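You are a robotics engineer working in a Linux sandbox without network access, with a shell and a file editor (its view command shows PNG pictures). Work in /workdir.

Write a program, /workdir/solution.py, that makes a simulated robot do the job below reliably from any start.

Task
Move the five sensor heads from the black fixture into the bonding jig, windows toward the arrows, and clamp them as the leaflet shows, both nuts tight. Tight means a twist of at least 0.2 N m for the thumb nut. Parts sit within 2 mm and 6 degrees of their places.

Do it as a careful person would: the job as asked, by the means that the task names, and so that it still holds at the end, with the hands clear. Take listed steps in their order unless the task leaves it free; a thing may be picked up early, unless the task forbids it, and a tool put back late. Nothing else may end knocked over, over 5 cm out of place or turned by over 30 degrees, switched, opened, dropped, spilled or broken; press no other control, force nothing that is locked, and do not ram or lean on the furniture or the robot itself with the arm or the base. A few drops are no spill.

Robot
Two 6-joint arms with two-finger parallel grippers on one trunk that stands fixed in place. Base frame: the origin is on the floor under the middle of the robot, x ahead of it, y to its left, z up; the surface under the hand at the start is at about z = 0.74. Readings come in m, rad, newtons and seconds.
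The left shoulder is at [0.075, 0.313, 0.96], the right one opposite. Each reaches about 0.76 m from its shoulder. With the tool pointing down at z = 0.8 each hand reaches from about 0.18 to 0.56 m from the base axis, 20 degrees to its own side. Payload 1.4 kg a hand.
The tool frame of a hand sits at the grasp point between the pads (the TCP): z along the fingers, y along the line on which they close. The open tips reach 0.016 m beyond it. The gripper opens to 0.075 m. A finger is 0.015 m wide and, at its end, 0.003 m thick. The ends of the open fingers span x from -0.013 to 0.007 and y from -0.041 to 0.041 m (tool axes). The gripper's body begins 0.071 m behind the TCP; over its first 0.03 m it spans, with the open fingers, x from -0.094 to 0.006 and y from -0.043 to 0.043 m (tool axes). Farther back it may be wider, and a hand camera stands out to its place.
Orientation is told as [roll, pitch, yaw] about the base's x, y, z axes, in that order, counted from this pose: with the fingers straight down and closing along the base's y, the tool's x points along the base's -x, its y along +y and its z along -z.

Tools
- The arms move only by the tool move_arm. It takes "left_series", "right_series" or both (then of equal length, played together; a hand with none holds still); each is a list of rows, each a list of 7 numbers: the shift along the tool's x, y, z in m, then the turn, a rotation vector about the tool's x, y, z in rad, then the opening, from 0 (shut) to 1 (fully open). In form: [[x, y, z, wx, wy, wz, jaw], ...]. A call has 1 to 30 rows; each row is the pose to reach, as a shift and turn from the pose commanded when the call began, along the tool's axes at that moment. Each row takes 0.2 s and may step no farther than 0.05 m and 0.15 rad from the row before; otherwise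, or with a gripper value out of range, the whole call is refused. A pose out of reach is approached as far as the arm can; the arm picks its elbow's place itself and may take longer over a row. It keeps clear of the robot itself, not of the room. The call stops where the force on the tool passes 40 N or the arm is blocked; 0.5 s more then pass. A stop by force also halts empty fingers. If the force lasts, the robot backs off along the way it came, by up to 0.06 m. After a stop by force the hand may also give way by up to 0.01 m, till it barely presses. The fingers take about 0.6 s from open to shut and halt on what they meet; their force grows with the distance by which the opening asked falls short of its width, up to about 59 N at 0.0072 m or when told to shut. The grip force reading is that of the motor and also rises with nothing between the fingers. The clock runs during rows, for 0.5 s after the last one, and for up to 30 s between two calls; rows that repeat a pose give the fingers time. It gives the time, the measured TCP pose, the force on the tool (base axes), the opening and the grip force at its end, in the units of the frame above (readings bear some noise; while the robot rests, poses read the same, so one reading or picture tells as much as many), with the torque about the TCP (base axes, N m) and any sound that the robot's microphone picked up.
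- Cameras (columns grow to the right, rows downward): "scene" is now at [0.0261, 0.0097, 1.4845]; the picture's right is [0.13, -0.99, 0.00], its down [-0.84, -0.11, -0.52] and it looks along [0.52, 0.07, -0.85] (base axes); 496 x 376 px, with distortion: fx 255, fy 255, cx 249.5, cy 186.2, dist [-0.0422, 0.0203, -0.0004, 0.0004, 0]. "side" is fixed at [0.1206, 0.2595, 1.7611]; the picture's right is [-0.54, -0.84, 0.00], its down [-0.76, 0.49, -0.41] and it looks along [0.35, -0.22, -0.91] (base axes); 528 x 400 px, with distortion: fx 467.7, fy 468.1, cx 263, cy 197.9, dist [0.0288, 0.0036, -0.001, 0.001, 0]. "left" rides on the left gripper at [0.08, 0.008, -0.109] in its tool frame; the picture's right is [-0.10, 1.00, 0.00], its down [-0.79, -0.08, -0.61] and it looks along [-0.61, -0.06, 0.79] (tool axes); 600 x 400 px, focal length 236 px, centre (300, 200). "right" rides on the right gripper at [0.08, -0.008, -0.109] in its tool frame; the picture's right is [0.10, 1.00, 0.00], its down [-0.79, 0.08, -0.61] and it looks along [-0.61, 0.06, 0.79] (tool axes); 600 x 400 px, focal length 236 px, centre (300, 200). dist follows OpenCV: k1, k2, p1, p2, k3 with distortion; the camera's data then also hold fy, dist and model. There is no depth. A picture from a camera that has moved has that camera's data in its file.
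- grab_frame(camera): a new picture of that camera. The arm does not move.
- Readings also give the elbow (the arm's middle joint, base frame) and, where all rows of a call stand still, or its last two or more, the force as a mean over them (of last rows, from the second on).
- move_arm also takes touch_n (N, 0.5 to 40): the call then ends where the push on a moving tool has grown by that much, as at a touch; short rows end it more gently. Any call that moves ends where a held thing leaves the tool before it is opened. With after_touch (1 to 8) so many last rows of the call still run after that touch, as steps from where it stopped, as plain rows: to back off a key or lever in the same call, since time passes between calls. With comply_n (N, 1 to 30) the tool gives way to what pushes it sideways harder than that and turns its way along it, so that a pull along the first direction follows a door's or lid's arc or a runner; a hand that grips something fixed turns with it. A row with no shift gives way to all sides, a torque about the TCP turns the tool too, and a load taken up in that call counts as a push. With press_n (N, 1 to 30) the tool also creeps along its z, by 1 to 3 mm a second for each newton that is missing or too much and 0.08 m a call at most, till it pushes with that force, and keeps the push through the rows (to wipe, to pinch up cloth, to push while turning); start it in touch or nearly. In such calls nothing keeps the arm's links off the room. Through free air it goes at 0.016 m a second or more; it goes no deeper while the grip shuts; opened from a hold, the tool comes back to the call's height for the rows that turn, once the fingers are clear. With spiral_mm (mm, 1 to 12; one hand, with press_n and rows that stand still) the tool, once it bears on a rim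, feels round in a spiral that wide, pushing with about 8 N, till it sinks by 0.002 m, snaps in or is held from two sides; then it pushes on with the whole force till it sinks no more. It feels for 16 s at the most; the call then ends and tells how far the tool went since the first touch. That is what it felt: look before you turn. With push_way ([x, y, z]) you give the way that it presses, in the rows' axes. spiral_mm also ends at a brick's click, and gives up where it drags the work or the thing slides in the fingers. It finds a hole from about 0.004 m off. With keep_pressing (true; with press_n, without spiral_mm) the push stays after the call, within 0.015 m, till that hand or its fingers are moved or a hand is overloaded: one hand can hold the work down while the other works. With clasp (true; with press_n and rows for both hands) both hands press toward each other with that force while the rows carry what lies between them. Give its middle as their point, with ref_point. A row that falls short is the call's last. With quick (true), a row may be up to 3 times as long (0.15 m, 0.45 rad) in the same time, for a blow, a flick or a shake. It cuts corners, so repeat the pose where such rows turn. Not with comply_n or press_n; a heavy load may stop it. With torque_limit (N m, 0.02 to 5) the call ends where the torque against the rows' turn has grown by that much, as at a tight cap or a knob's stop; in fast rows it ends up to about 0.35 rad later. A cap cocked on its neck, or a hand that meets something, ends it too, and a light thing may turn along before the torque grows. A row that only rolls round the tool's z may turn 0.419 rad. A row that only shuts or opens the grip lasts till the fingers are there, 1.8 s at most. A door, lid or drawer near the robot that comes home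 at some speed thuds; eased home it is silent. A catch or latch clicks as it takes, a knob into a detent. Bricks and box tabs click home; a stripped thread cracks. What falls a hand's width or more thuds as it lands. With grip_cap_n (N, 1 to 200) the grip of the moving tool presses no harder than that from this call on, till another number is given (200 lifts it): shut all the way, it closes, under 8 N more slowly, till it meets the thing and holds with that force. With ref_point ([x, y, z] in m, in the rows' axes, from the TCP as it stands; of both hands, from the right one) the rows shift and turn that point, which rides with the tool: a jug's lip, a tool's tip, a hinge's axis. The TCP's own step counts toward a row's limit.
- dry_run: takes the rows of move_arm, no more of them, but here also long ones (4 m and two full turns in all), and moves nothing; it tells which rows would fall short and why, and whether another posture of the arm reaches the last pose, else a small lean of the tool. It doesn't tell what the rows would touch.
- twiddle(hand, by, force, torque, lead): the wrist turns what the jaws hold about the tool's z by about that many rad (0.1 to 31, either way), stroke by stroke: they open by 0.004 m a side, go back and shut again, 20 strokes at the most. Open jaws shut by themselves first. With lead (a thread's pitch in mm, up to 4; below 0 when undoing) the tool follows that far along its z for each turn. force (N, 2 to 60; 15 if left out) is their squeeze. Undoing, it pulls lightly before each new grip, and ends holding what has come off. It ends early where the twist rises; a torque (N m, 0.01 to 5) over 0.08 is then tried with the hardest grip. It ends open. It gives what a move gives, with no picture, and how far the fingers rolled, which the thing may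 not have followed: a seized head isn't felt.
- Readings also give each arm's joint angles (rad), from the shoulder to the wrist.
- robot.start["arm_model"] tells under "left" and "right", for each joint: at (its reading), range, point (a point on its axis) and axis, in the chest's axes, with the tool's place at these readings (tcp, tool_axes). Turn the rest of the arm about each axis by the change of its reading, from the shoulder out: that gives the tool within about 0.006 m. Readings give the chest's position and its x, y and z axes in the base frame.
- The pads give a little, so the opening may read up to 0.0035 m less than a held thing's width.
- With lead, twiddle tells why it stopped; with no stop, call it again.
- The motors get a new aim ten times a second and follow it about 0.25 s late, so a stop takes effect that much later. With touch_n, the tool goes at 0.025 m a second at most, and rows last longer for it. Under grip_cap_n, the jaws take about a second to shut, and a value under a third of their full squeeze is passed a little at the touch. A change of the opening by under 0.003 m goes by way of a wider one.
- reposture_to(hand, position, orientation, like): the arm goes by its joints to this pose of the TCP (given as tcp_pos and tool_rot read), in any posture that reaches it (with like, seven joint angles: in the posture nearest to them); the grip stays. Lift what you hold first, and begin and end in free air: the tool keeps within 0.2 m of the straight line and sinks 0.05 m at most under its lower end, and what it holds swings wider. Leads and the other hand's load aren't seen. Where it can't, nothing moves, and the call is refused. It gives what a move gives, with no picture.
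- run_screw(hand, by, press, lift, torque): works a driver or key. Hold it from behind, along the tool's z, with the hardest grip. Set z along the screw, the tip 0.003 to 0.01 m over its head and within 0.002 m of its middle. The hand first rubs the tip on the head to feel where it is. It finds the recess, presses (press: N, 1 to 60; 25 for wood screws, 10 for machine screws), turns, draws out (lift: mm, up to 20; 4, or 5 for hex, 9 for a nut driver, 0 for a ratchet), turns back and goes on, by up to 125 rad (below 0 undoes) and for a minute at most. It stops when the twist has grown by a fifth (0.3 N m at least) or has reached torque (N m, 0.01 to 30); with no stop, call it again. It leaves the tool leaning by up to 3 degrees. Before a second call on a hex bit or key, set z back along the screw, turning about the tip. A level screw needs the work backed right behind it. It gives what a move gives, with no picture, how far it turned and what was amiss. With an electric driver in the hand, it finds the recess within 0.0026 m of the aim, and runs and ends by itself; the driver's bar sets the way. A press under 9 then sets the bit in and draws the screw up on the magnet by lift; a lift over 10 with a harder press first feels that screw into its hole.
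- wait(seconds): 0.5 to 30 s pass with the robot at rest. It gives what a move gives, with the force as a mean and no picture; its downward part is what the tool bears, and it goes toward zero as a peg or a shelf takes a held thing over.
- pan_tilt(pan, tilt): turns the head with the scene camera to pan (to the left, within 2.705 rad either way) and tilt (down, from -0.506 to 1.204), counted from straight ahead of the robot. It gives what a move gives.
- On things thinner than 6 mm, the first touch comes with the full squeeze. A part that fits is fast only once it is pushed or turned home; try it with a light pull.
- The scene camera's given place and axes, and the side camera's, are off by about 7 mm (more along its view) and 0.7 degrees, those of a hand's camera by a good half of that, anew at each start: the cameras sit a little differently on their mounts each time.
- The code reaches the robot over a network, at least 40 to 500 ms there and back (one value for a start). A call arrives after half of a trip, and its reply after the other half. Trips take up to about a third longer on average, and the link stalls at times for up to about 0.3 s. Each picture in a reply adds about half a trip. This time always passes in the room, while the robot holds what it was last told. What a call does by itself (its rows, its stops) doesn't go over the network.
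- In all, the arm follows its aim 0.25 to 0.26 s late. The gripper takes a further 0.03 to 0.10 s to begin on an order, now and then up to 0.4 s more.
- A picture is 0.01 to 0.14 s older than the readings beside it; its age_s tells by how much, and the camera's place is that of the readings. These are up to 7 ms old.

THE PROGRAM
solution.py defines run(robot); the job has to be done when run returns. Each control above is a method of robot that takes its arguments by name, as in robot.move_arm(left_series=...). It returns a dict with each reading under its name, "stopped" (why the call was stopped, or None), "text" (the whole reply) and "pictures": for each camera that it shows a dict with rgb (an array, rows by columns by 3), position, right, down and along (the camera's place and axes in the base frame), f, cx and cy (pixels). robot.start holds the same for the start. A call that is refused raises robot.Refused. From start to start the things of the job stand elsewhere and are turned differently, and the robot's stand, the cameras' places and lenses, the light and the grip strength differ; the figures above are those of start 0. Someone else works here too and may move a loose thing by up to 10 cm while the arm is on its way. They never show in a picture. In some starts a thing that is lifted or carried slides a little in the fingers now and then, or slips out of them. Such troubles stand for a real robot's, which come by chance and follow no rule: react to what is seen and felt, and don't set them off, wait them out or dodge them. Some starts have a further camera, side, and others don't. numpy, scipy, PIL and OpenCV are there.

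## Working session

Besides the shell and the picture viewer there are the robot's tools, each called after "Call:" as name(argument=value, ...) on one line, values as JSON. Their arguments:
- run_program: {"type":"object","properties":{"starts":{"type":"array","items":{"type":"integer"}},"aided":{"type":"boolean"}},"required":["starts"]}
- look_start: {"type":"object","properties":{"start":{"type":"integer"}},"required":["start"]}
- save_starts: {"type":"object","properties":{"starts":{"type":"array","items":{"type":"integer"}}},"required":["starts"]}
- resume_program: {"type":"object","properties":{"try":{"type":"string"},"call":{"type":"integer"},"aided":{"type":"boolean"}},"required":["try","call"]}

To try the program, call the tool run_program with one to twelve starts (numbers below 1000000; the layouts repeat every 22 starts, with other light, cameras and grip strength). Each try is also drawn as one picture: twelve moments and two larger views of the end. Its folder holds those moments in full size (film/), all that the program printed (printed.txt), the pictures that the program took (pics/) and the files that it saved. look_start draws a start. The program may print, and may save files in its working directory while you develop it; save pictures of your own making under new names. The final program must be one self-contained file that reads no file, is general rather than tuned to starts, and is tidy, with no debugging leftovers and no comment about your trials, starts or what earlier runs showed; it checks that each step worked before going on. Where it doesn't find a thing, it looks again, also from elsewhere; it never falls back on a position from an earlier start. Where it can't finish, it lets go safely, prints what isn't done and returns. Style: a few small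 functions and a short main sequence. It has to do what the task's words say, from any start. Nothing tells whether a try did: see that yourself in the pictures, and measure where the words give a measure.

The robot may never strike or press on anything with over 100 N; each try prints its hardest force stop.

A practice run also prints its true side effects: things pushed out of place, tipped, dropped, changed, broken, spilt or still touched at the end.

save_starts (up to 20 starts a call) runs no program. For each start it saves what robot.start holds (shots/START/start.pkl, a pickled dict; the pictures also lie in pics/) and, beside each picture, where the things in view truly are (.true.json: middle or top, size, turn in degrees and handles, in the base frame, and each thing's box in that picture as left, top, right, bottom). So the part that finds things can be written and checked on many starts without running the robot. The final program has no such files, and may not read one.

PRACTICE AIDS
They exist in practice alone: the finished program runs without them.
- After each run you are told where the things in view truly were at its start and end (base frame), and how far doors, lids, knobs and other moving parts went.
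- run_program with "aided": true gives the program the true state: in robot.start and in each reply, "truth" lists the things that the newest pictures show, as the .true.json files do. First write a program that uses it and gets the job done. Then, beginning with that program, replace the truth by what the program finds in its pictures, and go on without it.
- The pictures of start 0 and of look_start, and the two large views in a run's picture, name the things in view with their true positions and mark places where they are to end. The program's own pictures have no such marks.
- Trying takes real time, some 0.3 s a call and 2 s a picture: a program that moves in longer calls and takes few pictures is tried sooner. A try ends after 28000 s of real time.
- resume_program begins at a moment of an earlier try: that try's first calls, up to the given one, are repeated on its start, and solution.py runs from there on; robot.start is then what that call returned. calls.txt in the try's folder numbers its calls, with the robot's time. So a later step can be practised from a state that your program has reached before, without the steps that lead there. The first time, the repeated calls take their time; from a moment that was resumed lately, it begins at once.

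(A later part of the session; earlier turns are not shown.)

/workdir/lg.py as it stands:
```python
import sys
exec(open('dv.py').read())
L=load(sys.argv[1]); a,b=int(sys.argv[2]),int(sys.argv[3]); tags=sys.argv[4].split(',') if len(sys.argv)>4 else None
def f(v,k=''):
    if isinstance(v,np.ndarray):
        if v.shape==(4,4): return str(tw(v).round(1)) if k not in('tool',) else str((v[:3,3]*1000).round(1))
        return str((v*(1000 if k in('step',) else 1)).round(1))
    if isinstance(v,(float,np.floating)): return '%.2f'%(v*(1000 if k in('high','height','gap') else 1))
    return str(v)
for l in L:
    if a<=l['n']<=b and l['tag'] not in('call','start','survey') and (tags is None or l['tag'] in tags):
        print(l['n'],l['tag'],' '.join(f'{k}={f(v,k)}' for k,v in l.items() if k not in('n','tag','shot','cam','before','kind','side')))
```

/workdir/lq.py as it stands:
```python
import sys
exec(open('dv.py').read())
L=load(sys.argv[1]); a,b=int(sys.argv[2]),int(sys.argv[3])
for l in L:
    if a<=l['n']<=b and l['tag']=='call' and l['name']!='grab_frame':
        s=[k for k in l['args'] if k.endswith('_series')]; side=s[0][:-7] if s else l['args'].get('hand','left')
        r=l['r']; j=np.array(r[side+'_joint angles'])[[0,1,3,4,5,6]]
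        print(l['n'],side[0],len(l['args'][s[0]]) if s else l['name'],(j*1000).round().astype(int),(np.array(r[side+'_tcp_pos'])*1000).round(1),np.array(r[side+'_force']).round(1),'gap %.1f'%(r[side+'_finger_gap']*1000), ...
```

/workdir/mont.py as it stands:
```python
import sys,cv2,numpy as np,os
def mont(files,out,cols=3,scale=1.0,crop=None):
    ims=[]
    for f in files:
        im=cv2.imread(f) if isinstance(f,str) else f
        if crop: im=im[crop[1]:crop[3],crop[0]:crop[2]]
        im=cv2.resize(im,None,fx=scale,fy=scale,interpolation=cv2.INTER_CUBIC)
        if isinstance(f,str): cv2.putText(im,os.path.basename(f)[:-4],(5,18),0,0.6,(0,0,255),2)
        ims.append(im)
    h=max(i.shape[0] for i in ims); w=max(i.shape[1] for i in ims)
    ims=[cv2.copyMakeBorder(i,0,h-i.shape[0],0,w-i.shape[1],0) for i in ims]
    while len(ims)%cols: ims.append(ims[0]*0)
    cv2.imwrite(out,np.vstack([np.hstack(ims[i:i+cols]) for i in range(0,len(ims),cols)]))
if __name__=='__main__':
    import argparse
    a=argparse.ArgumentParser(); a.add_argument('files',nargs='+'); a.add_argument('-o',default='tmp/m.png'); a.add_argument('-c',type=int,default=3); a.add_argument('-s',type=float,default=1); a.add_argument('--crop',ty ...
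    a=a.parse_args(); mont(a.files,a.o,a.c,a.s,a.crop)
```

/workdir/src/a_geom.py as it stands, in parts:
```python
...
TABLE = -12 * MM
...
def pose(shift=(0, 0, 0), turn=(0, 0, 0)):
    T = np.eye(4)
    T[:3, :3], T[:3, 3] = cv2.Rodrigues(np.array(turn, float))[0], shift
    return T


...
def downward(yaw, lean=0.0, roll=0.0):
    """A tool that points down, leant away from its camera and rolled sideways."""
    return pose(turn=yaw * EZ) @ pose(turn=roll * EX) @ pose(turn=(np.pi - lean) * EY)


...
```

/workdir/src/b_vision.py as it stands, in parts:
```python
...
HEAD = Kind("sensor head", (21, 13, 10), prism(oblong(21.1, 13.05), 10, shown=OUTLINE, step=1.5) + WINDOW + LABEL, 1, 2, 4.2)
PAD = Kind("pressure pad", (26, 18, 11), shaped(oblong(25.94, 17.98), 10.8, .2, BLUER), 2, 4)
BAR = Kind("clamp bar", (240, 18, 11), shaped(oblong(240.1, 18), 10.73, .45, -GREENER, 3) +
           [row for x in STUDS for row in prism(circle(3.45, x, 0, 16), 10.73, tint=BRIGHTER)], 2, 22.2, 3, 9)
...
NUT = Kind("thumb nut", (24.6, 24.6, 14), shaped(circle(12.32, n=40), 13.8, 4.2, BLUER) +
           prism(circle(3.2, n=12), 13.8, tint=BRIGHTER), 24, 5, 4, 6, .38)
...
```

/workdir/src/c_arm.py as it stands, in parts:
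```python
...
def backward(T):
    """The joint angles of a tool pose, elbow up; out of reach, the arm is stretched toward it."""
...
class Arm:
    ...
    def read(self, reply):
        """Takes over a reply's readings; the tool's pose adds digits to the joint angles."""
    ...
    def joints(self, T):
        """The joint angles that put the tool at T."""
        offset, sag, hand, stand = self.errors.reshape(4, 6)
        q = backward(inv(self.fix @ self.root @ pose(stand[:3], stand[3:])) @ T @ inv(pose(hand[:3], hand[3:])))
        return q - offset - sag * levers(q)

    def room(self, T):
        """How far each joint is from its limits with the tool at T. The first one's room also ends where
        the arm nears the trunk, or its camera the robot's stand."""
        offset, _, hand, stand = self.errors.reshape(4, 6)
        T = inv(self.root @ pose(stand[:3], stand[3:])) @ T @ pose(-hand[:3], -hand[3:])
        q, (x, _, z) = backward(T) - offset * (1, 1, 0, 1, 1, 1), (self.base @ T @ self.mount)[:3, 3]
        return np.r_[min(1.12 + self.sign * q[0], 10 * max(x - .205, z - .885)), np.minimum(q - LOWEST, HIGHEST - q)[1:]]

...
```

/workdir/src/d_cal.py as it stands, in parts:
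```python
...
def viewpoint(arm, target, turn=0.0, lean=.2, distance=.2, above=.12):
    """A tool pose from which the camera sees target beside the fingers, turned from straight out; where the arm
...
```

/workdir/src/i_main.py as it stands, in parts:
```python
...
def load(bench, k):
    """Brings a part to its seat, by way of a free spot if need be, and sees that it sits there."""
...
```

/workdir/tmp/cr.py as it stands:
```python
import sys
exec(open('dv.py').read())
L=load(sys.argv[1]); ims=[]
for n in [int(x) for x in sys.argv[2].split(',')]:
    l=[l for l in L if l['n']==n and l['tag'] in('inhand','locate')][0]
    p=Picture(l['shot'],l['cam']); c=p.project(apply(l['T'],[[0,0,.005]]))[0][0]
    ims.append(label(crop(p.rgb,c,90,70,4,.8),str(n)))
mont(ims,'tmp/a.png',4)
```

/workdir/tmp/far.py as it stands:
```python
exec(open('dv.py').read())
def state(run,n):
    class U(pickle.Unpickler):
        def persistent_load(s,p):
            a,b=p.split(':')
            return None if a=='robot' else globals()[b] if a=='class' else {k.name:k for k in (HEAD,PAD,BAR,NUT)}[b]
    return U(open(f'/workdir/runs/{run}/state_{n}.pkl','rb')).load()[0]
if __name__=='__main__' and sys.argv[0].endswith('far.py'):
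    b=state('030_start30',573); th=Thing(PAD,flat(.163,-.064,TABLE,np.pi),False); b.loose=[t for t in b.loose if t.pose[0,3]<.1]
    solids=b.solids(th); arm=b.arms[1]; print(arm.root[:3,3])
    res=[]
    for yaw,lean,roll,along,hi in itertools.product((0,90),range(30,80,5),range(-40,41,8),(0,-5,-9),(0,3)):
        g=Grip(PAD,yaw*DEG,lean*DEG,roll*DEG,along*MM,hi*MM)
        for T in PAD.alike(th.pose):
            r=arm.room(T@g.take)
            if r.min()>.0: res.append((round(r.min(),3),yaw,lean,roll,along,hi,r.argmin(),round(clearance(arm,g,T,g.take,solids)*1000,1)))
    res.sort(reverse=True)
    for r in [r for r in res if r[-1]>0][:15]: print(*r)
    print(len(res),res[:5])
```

```bash
cd /workdir && python3 lg.py 041_start78 0 140 plan,early,trouble,lie,held,shut | cut -c1-200; python3 lg.py 042_start96 30 280 plan,early,trouble,lie | cut -c1-200; python3 - <<'E'
import pickle
L=pickle.load(open('/workdir/runs/041_start78/log.pkl','rb'))
for l in L:
    if l['tag']=='call' and l['n'] in(65,95):
        s=list(l['args'])[0][:-7]; r=l['r']; print(l['n'],s,r[s+'_tcp_pos'],r[s+'_tool_rot'],r[s+'_joint angles'],len(l['args'][s+'_series']),r['stopped'],r['text'].split('out of reach')[-1][35:160].split('\n')[0])
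E
python3 tmp/cr.py 042_start96 95,133,168,246
```

```text
41 lie share=0.82 T=[ 62.  -36.  -12.9  -0.   -0.   90.6] swap=False best=0.55 top=[ 0. -1.  0.]
41 early what=clamp bar at=[ 62.  -36.  -12.    0.    0.   90.6] now=30.00 later=30.00
45 early what=pressure pad at=[  75.  -392.6   -8.    -0.    -0.  -150.6] now=0.06 later=0.06
47 early what=pressure pad at=[  88.7 -112.1  -12.    -0.    -0.  -135. ] now=5.05 later=5.05
47 plan what=pressure pad at=[  88.7 -112.1  -12.    -0.    -0.  -135. ] arm=right grip=y0 l35 r12 a0 to=[-160.  -80.  -12.    0.    0.   45.] cost=5.05
59 shut gap=17.30 force=35.70
59 held miss=[ 1.4  0.3  1.3 -0.1 -0.2  0.7] fixed=True
65 trouble why=the right arm stopped: stopped in row 2 (right hand): the held thing left the tool; the co
73 early what=pressure pad at=[ 172.7 -201.1  -12.    -0.    -0.  -137.9] now=4.33 later=4.33
73 plan what=pressure pad at=[ 172.7 -201.1  -12.    -0.    -0.  -137.9] arm=right grip=y0 l40 r-8 a0 to=[-100.  -80.  -12.    0.    0.   45.] cost=4.33
81 shut gap=17.30 force=38.40
81 held miss=[ 1.4  0.3  0.4 -1.7 -0.8  0.8] fixed=False
88 trouble why=not all parts are within easy reach
94 lie share=0.76 T=[ 56.2 -30.9 -15.    0.    0.   90.2] swap=False best=0.55 top=[ 0. -1.  0.]
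94 early what=clamp bar at=[ 64.9 -34.8 -12.    0.    0.   90.2] now=10.05 later=10.05
94 plan what=clamp bar at=[ 64.9 -34.8 -12.    0.    0.   90.2] arm=right grip=y0 l40 r0 a-54 to=[-190.    0.  -12.    0.    0.   70.] cost=10.05
95 trouble why=the left arm stopped: out of reach
101 early what=pressure pad at=[  75.1 -393.3   -8.     0.     0.    29.3] now=0.80 later=0.80
101 trouble why=not all parts are within easy reach
106 lie share=0.85 T=[ 62.  -36.  -13.   -0.   -0.   90.6] swap=False best=0.55 top=[ 0. -1.  0.]
106 early what=clamp bar at=[ 62.  -36.  -12.    0.    0.   90.6] now=30.00 later=30.00
110 early what=pressure pad at=[  75.1 -393.3   -8.     0.     0.    29.3] now=0.80 later=0.80
132 lie share=0.84 T=[ 62.  -35.9 -12.9  -0.   -0.   90.6] swap=False best=0.55 top=[ 0. -1.  0.]
132 trouble why=no hand can take the clamp bar where it lies
41 lie share=0.94 T=[118.7 -74.9 -12.3  -0.    0.  144.9] swap=False best=0.55 top=[ 0. -1.  0.]
41 lie share=0.53 T=[124.6 -72.7 -11.8  -0.   -0.  -74.5] swap=False best=0.94 top=[ 0. -0. -1.]
41 lie share=0.55 T=[ 110.8  -80.3  -12.4   -0.    -0.  -125.2] swap=True best=0.94 top=[1. 0. 0.]
41 early what=pressure pad at=[118.7 -74.9 -12.    0.    0.  144.9] now=6.32 later=6.32
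41 plan what=pressure pad at=[118.7 -74.9 -12.    0.    0.  144.9] arm=right grip=y270 l45 r-8 a0 to=[-160.    0.  -12.    0.    0.  135.] cost=6.32
66 early what=thumb nut at=[ 161.3 -214.   -12.     0.     0.   178.3] now=4.76 later=4.76
66 plan what=thumb nut at=[ 161.3 -214.   -12.     0.     0.   178.3] arm=right grip=y0 l45 r0 a2 to=[-100. -160.  -12.    0.    0.   15.] cost=4.76
95 lie share=1.00 T=[-156.9    3.1  -12.1   -0.     0.   136. ] swap=True best=0.55 top=[ 0. -1.  0.]
95 lie share=0.40 T=[-152.6    3.4  -11.9   -0.    -0.   135.6] swap=False best=1.00 top=[ 0. -0. -1.]
95 lie share=0.84 T=[-157.3    3.6  -12.    -0.    -0.  -133.2] swap=True best=1.00 top=[1. 0. 0.]
95 plan what=pressure pad at=[-156.9    3.1  -12.     0.     0.   -44. ] arm=right grip=y90 l20 r0 a0 to=[-158.5   -1.5   -7.7  -24.7   59.6 -123.8] cost=1.32
133 lie share=0.59 T=[-147.1   -9.1  -11.9    0.     0.    45.9] swap=False best=0.55 top=[ 0. -1.  0.]
133 lie share=0.91 T=[-146.8   -9.   -11.9   -0.    -0.    46. ] swap=False best=0.59 top=[ 0. -0. -1.]
133 lie share=0.44 T=[-143.1   -8.8  -12.    -0.    -0.   136.3] swap=False best=0.91 top=[1. 0. 0.]
133 plan what=pressure pad at=[-146.8   -9.   -12.     0.     0.    46. ] arm=right grip=y0 l20 r0 a0 to=[-160.    0.  -12.    0.    0.    0.] cost=0.09
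168 lie share=0.49 T=[-161.6    3.3  -12.2    0.     0.  -178.6] swap=True best=0.55 top=[ 0. -1.  0.]
168 lie share=0.80 T=[-159.2   -0.9  -11.9    0.    -0.  -179.4] swap=False best=0.55 top=[ 0. -0. -1.]
168 lie share=0.44 T=[-161.1    5.9  -12.1    0.    -0.   -88.8] swap=False best=0.80 top=[1. 0. 0.]
168 plan what=pressure pad at=[-159.2   -0.9  -12.    -0.    -0.  -179.4] arm=right grip=y180 l20 r0 a0 to=[-130.    0.  -12.   -0.   -0.  -90.] cost=0.18
208 lie share=0.45 T=[-132.6    3.5  -12.3    0.    -0.    89.6] swap=False best=0.55 top=[ 0. -1.  0.]
208 lie share=0.87 T=[-129.3    1.2  -12.    -0.    -0.    90.1] swap=False best=0.55 top=[ 0. -0. -1.]
208 lie share=0.51 T=[-133.     3.   -12.3   -0.     0.   178. ] swap=True best=0.87 top=[1. 0. 0.]
208 plan what=pressure pad at=[-129.3    1.2  -12.     0.     0.    90.1] arm=right grip=y0 l20 r0 a0 to=[-160.    0.  -12.    0.    0.    0.] cost=0.18
246 lie share=0.44 T=[-162.2    3.5  -12.2   -0.     0.     1.1] swap=False best=0.55 top=[ 0. -1.  0.]
246 lie share=0.79 T=[-159.9   -0.7  -11.7   -0.    -0.     0.7] swap=False best=0.55 top=[ 0. -0. -1.]
246 lie share=0.43 T=[-161.7    6.1  -12.1   -0.     0.    90.4] swap=True best=0.79 top=[1. 0. 0.]
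246 plan what=pressure pad at=[-159.9   -0.7  -12.     0.     0.     0.7] arm=right grip=y90 l45 r0 a0 to=[-154.9   -5.1   -3.2  -36.9   89.1 -109. ] cost=5.02
65 right [0.3384, -0.0356, 0.7607] [0.04, -0.607, 0.756] [0.74, 0.487, 0.0, 2.307, -0.26, 1.52, -0.014] 8 stopped in row 2 (right hand): the held thing left the tool; the commanded pose is now the measured one 0.5242, 0.9625]
95 left [0.5228, 0.0188, 0.8389] [-0.038, -0.264, -0.459] [0.534, 1.292, 0.0, 0.323, 1.262, 1.553, 0.073] 16 None  row 2 (row 2: the arm can't take that pose from this posture; short by 0.015 m and 0.035 rad)
```

View /workdir/tmp/a.png

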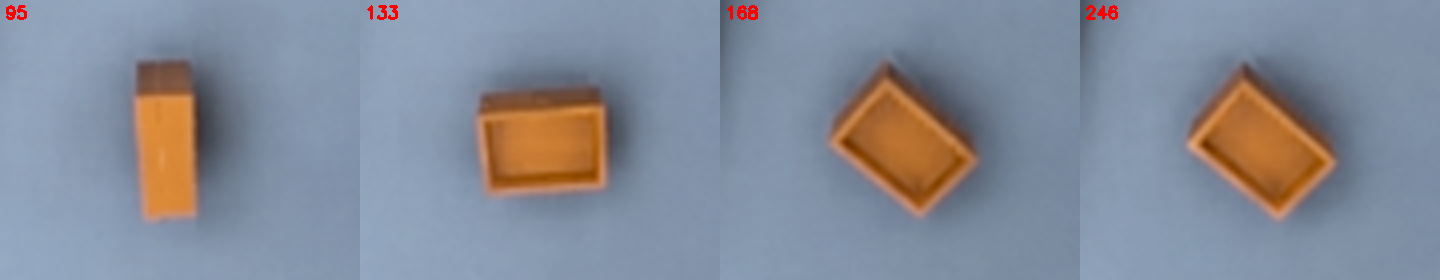

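```bash
cd /workdir && cat > tmp/el.py <<'E'
import pickle,glob,numpy as np
# lowest elbow readings at the end of calls, with what the call was for
for f in sorted(glob.glob('runs/03[678]_*/log.pkl')+glob.glob('runs/04*/log.pkl')):
    L=pickle.load(open(f,'rb')); out=[]; last=-99
    for i,l in enumerate(L):
        if l['tag']=='call' and l['name']=='move_arm':
            s=list(l['args'])[0][:-7]; r=l['r']; j=r[s+'_joint angles']
            if j[3]<.56 and l['n']>last+3:
                nxt=[m['tag'] for m in L[i:i+14] if m['tag'] in('plan','early','skip','trouble','joint','line','depth','held')][:1]
                out.append('%d%s e%.2f gap%.0f %s'%(l['n'],s[0],j[3],r[s+'_finger_gap']*1000,nxt and nxt[0]))
            if j[3]<.56: last=l['n']
    if out: print(f[5:17],out)
E
python3 tmp/el.py; python3 lq.py 041_start78 88 96
```

```text
041_start78/ ['93l e0.50 gap75 early']
88 r 8 [ 635  546 2185 -323 1449  -98] [403.1 -27.8 777.9] [ 2.6  1.5 -3.1] gap 27.7 
89 r 17 [-251  202 1916  661 1511 -106] [ 407.7 -383.5  902. ] [ 0.8  0.  -2.9] gap 27.7 
90 r 17 [-1105   206  1672  1272  1562   -79] [ 183.6 -551.1  961.7] [-0.9  2.5 -2.7] gap 27.7 
92 l 14 [-115  696 1285 1094 1623   51] [466.7 353.8 877.4] [-7.5 -1.3 -0.5] gap 75.0 
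93 l 14 [ 531 1225  503 1162 1583   61] [523.1  28.1 827.2] [ 7.9 -5.1  1.1] gap 75.0 
95 l 16 [ 534 1292  323 1262 1553   73] [522.8  18.8 838.9] [ 2.9 -0.8  0.2] gap 75.0 
96 l 16 [-250  607 1347 1131 1592   30] [436.9 398.  897.9] [ 2.9  0.8 -1.2] gap 75.0 
```

```bash
cd /workdir && cat > tmp/el2.py <<'E'
import pickle,glob,numpy as np
E=[]
for f in sorted(glob.glob('runs/03[78]_*/log.pkl')):
    L=pickle.load(open(f,'rb'))
    for i,l in enumerate(L):
        if l['tag']=='call' and l['name']=='move_arm': last=l
        if l['tag']=='look' and l['gap']>.07:
            s=l['side']; E.append((last['r'][s+'_joint angles'][3],f[5:17],l['n']))
e=np.array([x[0] for x in E]); print(len(e),np.histogram(e,[0,.5,.6,.7,.8,.9,1,1.2,3])[0]); print(sorted(E)[:12])
E
python3 tmp/el2.py; cat > tmp/vp.py <<'E'
exec(open('tmp/far.py').read())
import glob
print(sorted(glob.glob('runs/041_start78/state*')))
n=max(int(f.split('_')[-1][:-4]) for f in glob.glob('runs/041_start78/state*') if int(f.split('_')[-1][:-4])<93)
class U(pickle.Unpickler):
    def persistent_load(s,p):
        a,b=p.split(':')
        return None if a=='robot' else globals()[b] if a=='class' else {k.name:k for k in (HEAD,PAD,BAR,NUT)}[b]
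b=U(open(f'/workdir/runs/041_start78/state_{n}.pkl','rb')).load()[0]
for arm in b.arms:
  for p in (.065,-.035),(.062,-.036),(.0,-.03):
    T=viewpoint(arm,np.r_[p,TABLE],0,.1,.19,.2); print(arm.side,arm.room(T),arm.joints(T),arm.errors[:12].round(3))
E
python3 tmp/vp.py
```

```text
2176 [  0   0  23 354 534 360 298 607]
[(0.668, '038_start97/', 47), (0.677, '038_start89/', 291), (0.681, '038_start96/', 852), (0.682, '038_start107', 701), (0.684, '037_start67/', 624), (0.686, '037_start67/', 598), (0.686, '038_start96/', 634), (0.688, '038_start96/', 1013), (0.689, '038_start104', 926), (0.691, '038_start97/', 366), (0.693, '038_start89/', 998), (0.695, '038_start96/', 1374)]
['runs/041_start78/state_101.pkl', 'runs/041_start78/state_106.pkl', 'runs/041_start78/state_110.pkl', 'runs/041_start78/state_115.pkl', 'runs/041_start78/state_120.pkl', 'runs/041_start78/state_125.pkl', 'runs/041_start78/state_127.pkl', 'runs/041_start78/state_41.pkl', 'runs/041_start78/state_45.pkl', 'runs/041_start78/state_88.pkl']
left [0.61 0.97 0.26 0.57 1.44 2.02] [-0.51  1.02  0.84  0.95 -0.06 -0.02] [ 0.   -0.   -0.01 -0.09  0.07  0.02  0.    0.02 -0.01  0.02 -0.   -0.  ]
left [0.6  0.98 0.29 0.58 1.44 2.02] [-0.52  1.01  0.87  0.94 -0.06 -0.02] [ 0.   -0.   -0.01 -0.09  0.07  0.02  0.    0.02 -0.01  0.02 -0.   -0.  ]
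left [0.56 1.   0.33 0.48 1.44 2.02] [-0.56  0.99  0.91  1.04 -0.06 -0.02] [ 0.   -0.   -0.01 -0.09  0.07  0.02  0.    0.02 -0.01  0.02 -0.   -0.  ]
right [0.57 0.99 0.33 0.69 1.49 2.02] [ 0.55  1.    0.91  0.83 -0.01  0.02] [ 0.    0.    0.01 -0.02  0.01 -0.02  0.    0.01  0.01  0.   -0.01 -0.  ]
right [0.57 1.01 0.37 0.71 1.49 2.02] [ 0.55  0.98  0.94  0.81 -0.01  0.02] [ 0.    0.    0.01 -0.02  0.01 -0.02  0.    0.01  0.01  0.   -0.01 -0.  ]
right [0.5  0.99 0.32 0.56 1.49 2.02] [ 0.62  1.01  0.9   0.95 -0.01  0.02] [ 0.    0.    0.01 -0.02  0.01 -0.02  0.    0.01  0.01  0.   -0.01 -0.  ]
```

```bash
cd /workdir && python3 lq.py 041_start78 36 46; python3 lq.py 041_start78 64 72; python3 lq.py 041_start78 96 108; python3 - <<'E'
exec(open('dv.py').read())
L=pickle.load(open('/workdir/runs/041_start78/log.pkl','rb'))
base=pose((.06,.3,.96)); C=None
for l in L:
    if l['tag']=='call':
        a=l['args']
        if l['name']=='reposture_to' and a['hand']=='left':
            C=pose(a['position'],Rotation.from_euler('xyz',a['orientation']).as_rotvec())@downward(0); print(l['n'],'repost',l['r']['left_tcp_pos'],a['position'],l['r']['text'][-200:] if l['n']>60 else '')
        if l['name']=='move_arm' and 'left_series' in a:
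            rows=np.array(a['left_series']); Ts=[C@pose(r[:3],r[3:6]) for r in rows]; C=Ts[-1]
            if l['n']>36: print(l['n'],'cmd',(C[:3,3]*1000).round(),backward(inv(base)@C).round(2),'read',l['r']['left_tcp_pos'],'min elbow',min(backward(inv(base)@T)[2] for T in Ts).round(2))
E
```

```text
36 r 16 [-358  489 1471 1009 1485 -463] [ 428.7 -443.7  910.9] [ 5.3 -2.4  1.2] gap 75.0 
37 r 15 [-1103   215  1656  1274  1560   -87] [ 185.7 -553.9  962.5] [ 1.4 -1.9 -0.1] gap 75.0 
39 l 14 [-148  634 1314 1052 1630   -5] [470.5 371.5 894.3] [-7.3 -1.6 -1.1] gap 75.0 
40 l 14 [ 515 1005  876  948 1621   12] [521.9  47.1 841.8] [-6.6  3.2 -1.3] gap 75.0 
42 l 15 [-351  518 1438 1100 1641   12] [410.4 439.6 909.6] [6.5 3.8 1.7] gap 75.0 
43 l 14 [-1004   204  1688  1335  1639    12] [190.7 525.5 962.8] [1.9 2.7 0.4] gap 75.0 
44 r 20 [ -79 1009  901 1011 1550   12] [ 563.4 -336.   832.2] [ 1.5 -0.6  1.8] gap 75.0 
46 r 14 [ 422 1080  742  963 1546   19] [557.5 -70.7 841.1] [-3.7 -2.5 -0.2] gap 75.0 
64 r 8 [ 738  487 2307 -260 1520  -14] [338.7 -35.8 760.9] [ 0.2  1.4 -0.4] gap 17.3 
65 r 8 [ 740  487 2307 -260 1520  -14] [338.4 -35.6 760.7] [-0.2 -0.5  0.4] gap 17.8 stopped in row 2 (right hand): the held thing left the tool; the comma
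66 l reposture_to [-1030   199  1696  1304  1611   -26] [190.4 532.  960.5] [-0.4  1.1 -0.8] gap 75.0 stopped (right hand): the held thing left the tool; the commanded pose
67 r 8 [ 740  487 2307 -260 1520  -14] [338.3 -35.2 760.7] [ 0.  -0.3  0. ] gap 27.7 
68 r 18 [-236  171 1939  744 1534  -79] [ 383.2 -375.1  902.6] [-3.6  0.7 -2.8] gap 27.7 
69 r 17 [-1100   218  1665  1271  1566   -73] [ 185.9 -552.   959.7] [-1.9  3.  -2.4] gap 27.7 
70 r reposture_to [-1087   218  1667  1265  1566   -73] [ 189.4 -551.5  959.7] [ 1.  -4.   1.8] gap 27.7 
71 r 12 [-326  651 1304  920 1543  -23] [ 488.2 -440.9  890.2] [-7.2  3.4 -1.8] gap 74.7 
72 r 12 [ 239 1054  810  817 1548   14] [ 611.7 -160.5  842.7] [-5.5 -1.3  0.4] gap 74.7 
96 l 16 [-250  607 1347 1131 1592   30] [436.9 398.  897.9] [ 2.9  0.8 -1.2] gap 75.0 
97 l 16 [-1011   188  1705  1353  1642    16] [184.5 519.6 964.5] [0.4 1.4 0.3] gap 75.0 
98 l reposture_to [-1075   188  1695  1286  1595   -51] [182.9 540.8 962.1] [-2.4 -4.6 -1.5] gap 75.0 
99 r reposture_to [-1084   206  1667  1271  1566   -79] [ 189.1 -549.9  962.4] [ 0.5 -1.1  1.6] gap 27.7 
100 r 20 [ -82 1021  899 1026 1550   12] [ 558.1 -337.   826.3] [-3.7  0.6  0.6] gap 75.0 
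102 r 21 [-1103   225  1641  1281  1564   -79] [ 186.6 -556.1  963.7] [ 1.3 -2.7  1.6] gap 75.0 
104 l 15 [-145  632 1339 1002 1607  -12] [476.9 367.6 889. ] [-7.9 -1.3 -2. ] gap 75.0 
105 l 14 [ 518 1007  867  953 1630   12] [522.5  46.7 843.3] [-1.9  0.2  0. ] gap 75.0 
107 l 15 [-347  513 1433 1105 1646   14] [411.1 439.5 913.1] [4.7 2.3 0.9] gap 75.0 
108 l 14 [-1005   202  1691  1335  1642     7] [189.3 525.6 962.6] [ 0.7  1.9 -0.5] gap 75.0 
4 repost [0.1929, 0.5563, 0.9531] [0.19, 0.55, 0.96] 
39 cmd [479. 371. 890.] [ 0.15  0.65  1.3   1.03 -0.06 -0.01] read [0.4705, 0.3715, 0.8943] min elbow 1.3
40 cmd [530.  48. 845.] [-0.51  1.02  0.85  0.95 -0.06 -0.02] read [0.5219, 0.0471, 0.8418] min elbow 0.83
42 cmd [404. 438. 919.] [ 0.35  0.49  1.44  1.13 -0.06  0.  ] read [0.4104, 0.4396, 0.9096] min elbow 0.88
43 cmd [189. 523. 966.] [ 1.    0.19  1.69  1.35 -0.07  0.  ] read [0.1907, 0.5255, 0.9628] min elbow 1.48
66 repost [0.1904, 0.532, 0.9605] [0.19, 0.55, 0.96] 0.0, 0.96]
chest axes: [[1.0, 0.0, 0.0], [0.0, 1.0, 0.0], [0.0, 0.0, 1.0]]
head pan, tilt: [0.002, 1.002]
stopped (right hand): the held thing left the tool; the commanded pose is now the measured one
92 cmd [481. 372. 890.] [ 0.15  0.65  1.31  1.01 -0.06 -0.02] read [0.4667, 0.3538, 0.8774] min elbow 1.31
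93 cmd [530.  47. 846.] [-0.51  1.02  0.84  0.95 -0.06 -0.02] read [0.5231, 0.0281, 0.8272] min elbow 0.82
95 cmd [421. 426. 915.] [ 0.31  0.56  1.35  1.16 -0.05  0.  ] read [0.5228, 0.0188, 0.8389] min elbow 0.62
96 cmd [ 116.  639. 1060.] [ 1.27  0.48  0.92  1.7  -0.22  0.24] read [0.4369, 0.398, 0.8979] min elbow 0.92
97 cmd [-131.  543. 1169.] [ 2.05  0.43  0.62  2.04 -0.27  0.27] read [0.1845, 0.5196, 0.9645] min elbow 0.62
98 repost [0.1829, 0.5408, 0.9621] [0.19, 0.55, 0.96] .0, 1.667, 1.272, 1.564, -0.079]
right_elbow: [0.093, -0.3658, 1.2179]
chest position: [-0.0, -0.0, 0.96]
chest axes: [[1.0, 0.0, 0.0], [0.0, 1.0, 0.0], [0.0, 0.0, 1.0]]
head pan, tilt: [0.002, 1.002]
104 cmd [488. 369. 888.] [ 0.14  0.66  1.3   0.99 -0.05 -0.01] read [0.4769, 0.3676, 0.889] min elbow 1.3
105 cmd [529.  47. 846.] [-0.51  1.01  0.85  0.95 -0.06 -0.02] read [0.5225, 0.0467, 0.8433] min elbow 0.83
107 cmd [404. 438. 919.] [ 0.35  0.49  1.44  1.13 -0.06  0.  ] read [0.4111, 0.4395, 0.9131] min elbow 0.87
108 cmd [189. 523. 965.] [ 1.01  0.2   1.69  1.34 -0.07  0.  ] read [0.1893, 0.5256, 0.9626] min elbow 1.47
118 cmd [416. 310. 892.] [-0.    0.54  1.49  1.12 -0.06 -0.01] read [0.4042, 0.3116, 0.8954] min elbow 1.49
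119 cmd [368.  44. 820.] [-0.72  0.8   1.36  1.   -0.06 -0.01] read [0.3693, 0.0396, 0.8329] min elbow 1.3
121 cmd [364. 398. 919.] [ 0.28  0.42  1.57  1.21 -0.07 -0.  ] read [0.37, 0.4014, 0.9114] min elbow 1.3
122 cmd [191. 526. 965.] [ 1.    0.21  1.68  1.35 -0.07  0.  ] read [0.191, 0.5285, 0.9619] min elbow 1.58
130 cmd [480. 371. 890.] [ 0.14  0.65  1.3   1.03 -0.06 -0.01] read [0.4691, 0.3721, 0.8947] min elbow 1.3
131 cmd [528.  47. 846.] [-0.51  1.    0.87  0.94 -0.06 -0.02] read [0.5234, 0.0438, 0.8434] min elbow 0.85
```

```bash
cd /workdir && ls && wc -l src/* && cat mk.py && cat tmp/ed.py
```

```text
an.py
cal1.py
cal2.py
cal3.py
dv.py
harness.py
lg.py
lib0.py
lp.py
lq.py
mk.py
mont.py
p1.py
p2.py
p3.py
pics
probes_b1.py
probes_fetch.py
probes_n1.py
probes_n2.py
probes_n3.py
probes_n4.py
probes_p4.py
probes_p5.py
probes_p6.py
probes_p7.py
probes_p8.py
probes_p9.py
probes_s1.py
probes_s2.py
probes_setup.py
runs
shots
solution.py
src
stack.py
start0
tmp
tr.py
trk.py
tt.py
vis0.py
   71 src/a_geom.py
  282 src/b_vision.py
  282 src/c_arm.py
   48 src/d_cal.py
  128 src/e_survey.py
  130 src/f_plan.py
   69 src/g_bench.py
  378 src/h_handle.py
  147 src/i_main.py
 1535 total
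import sys,glob
body=''.join(open(f).read().rstrip('\n')+'\n\n\n' for f in sorted(glob.glob('/workdir/src/*.py'))).rstrip('\n')+'\n'
for f in sys.argv[1:]:
    if ':' in f: a,b=f.split(':'); body+=f'\nRESUME=({a!r},{b})\n'
    else: body+='\n\n'+open(f).read()
open('/workdir/solution.py','w').write(body); compile(body,'s','exec'); print(len(body.splitlines()),'lines')
def sub(f,a,b,n=1):
    p='/workdir/src/'+f+'.py'; s=open(p).read()
    assert s.count(a)>=1 and (n==0 or s.count(a)==n),(f,a,s.count(a))
    open(p,'w').write(s.replace(a,b))
def redef(f,head,new):
    """replace the def/class that starts with head (with its indentation) by new"""
    p='/workdir/src/'+f+'.py'; L=open(p).read().split('\n')
    i=[k for k,l in enumerate(L) if l.startswith(head)]; assert len(i)==1,(f,head,i); i=i[0]
    ind=len(head)-len(head.lstrip()); j=i+1
    while j<len(L) and (not L[j].strip() or len(L[j])-len(L[j].lstrip())>ind): j+=1
    while not L[j-1].strip(): j-=1
    open(p,'w').write('\n'.join(L[:i]+(new.strip('\n').split('\n') if new.strip() else [])+L[j:]))
```

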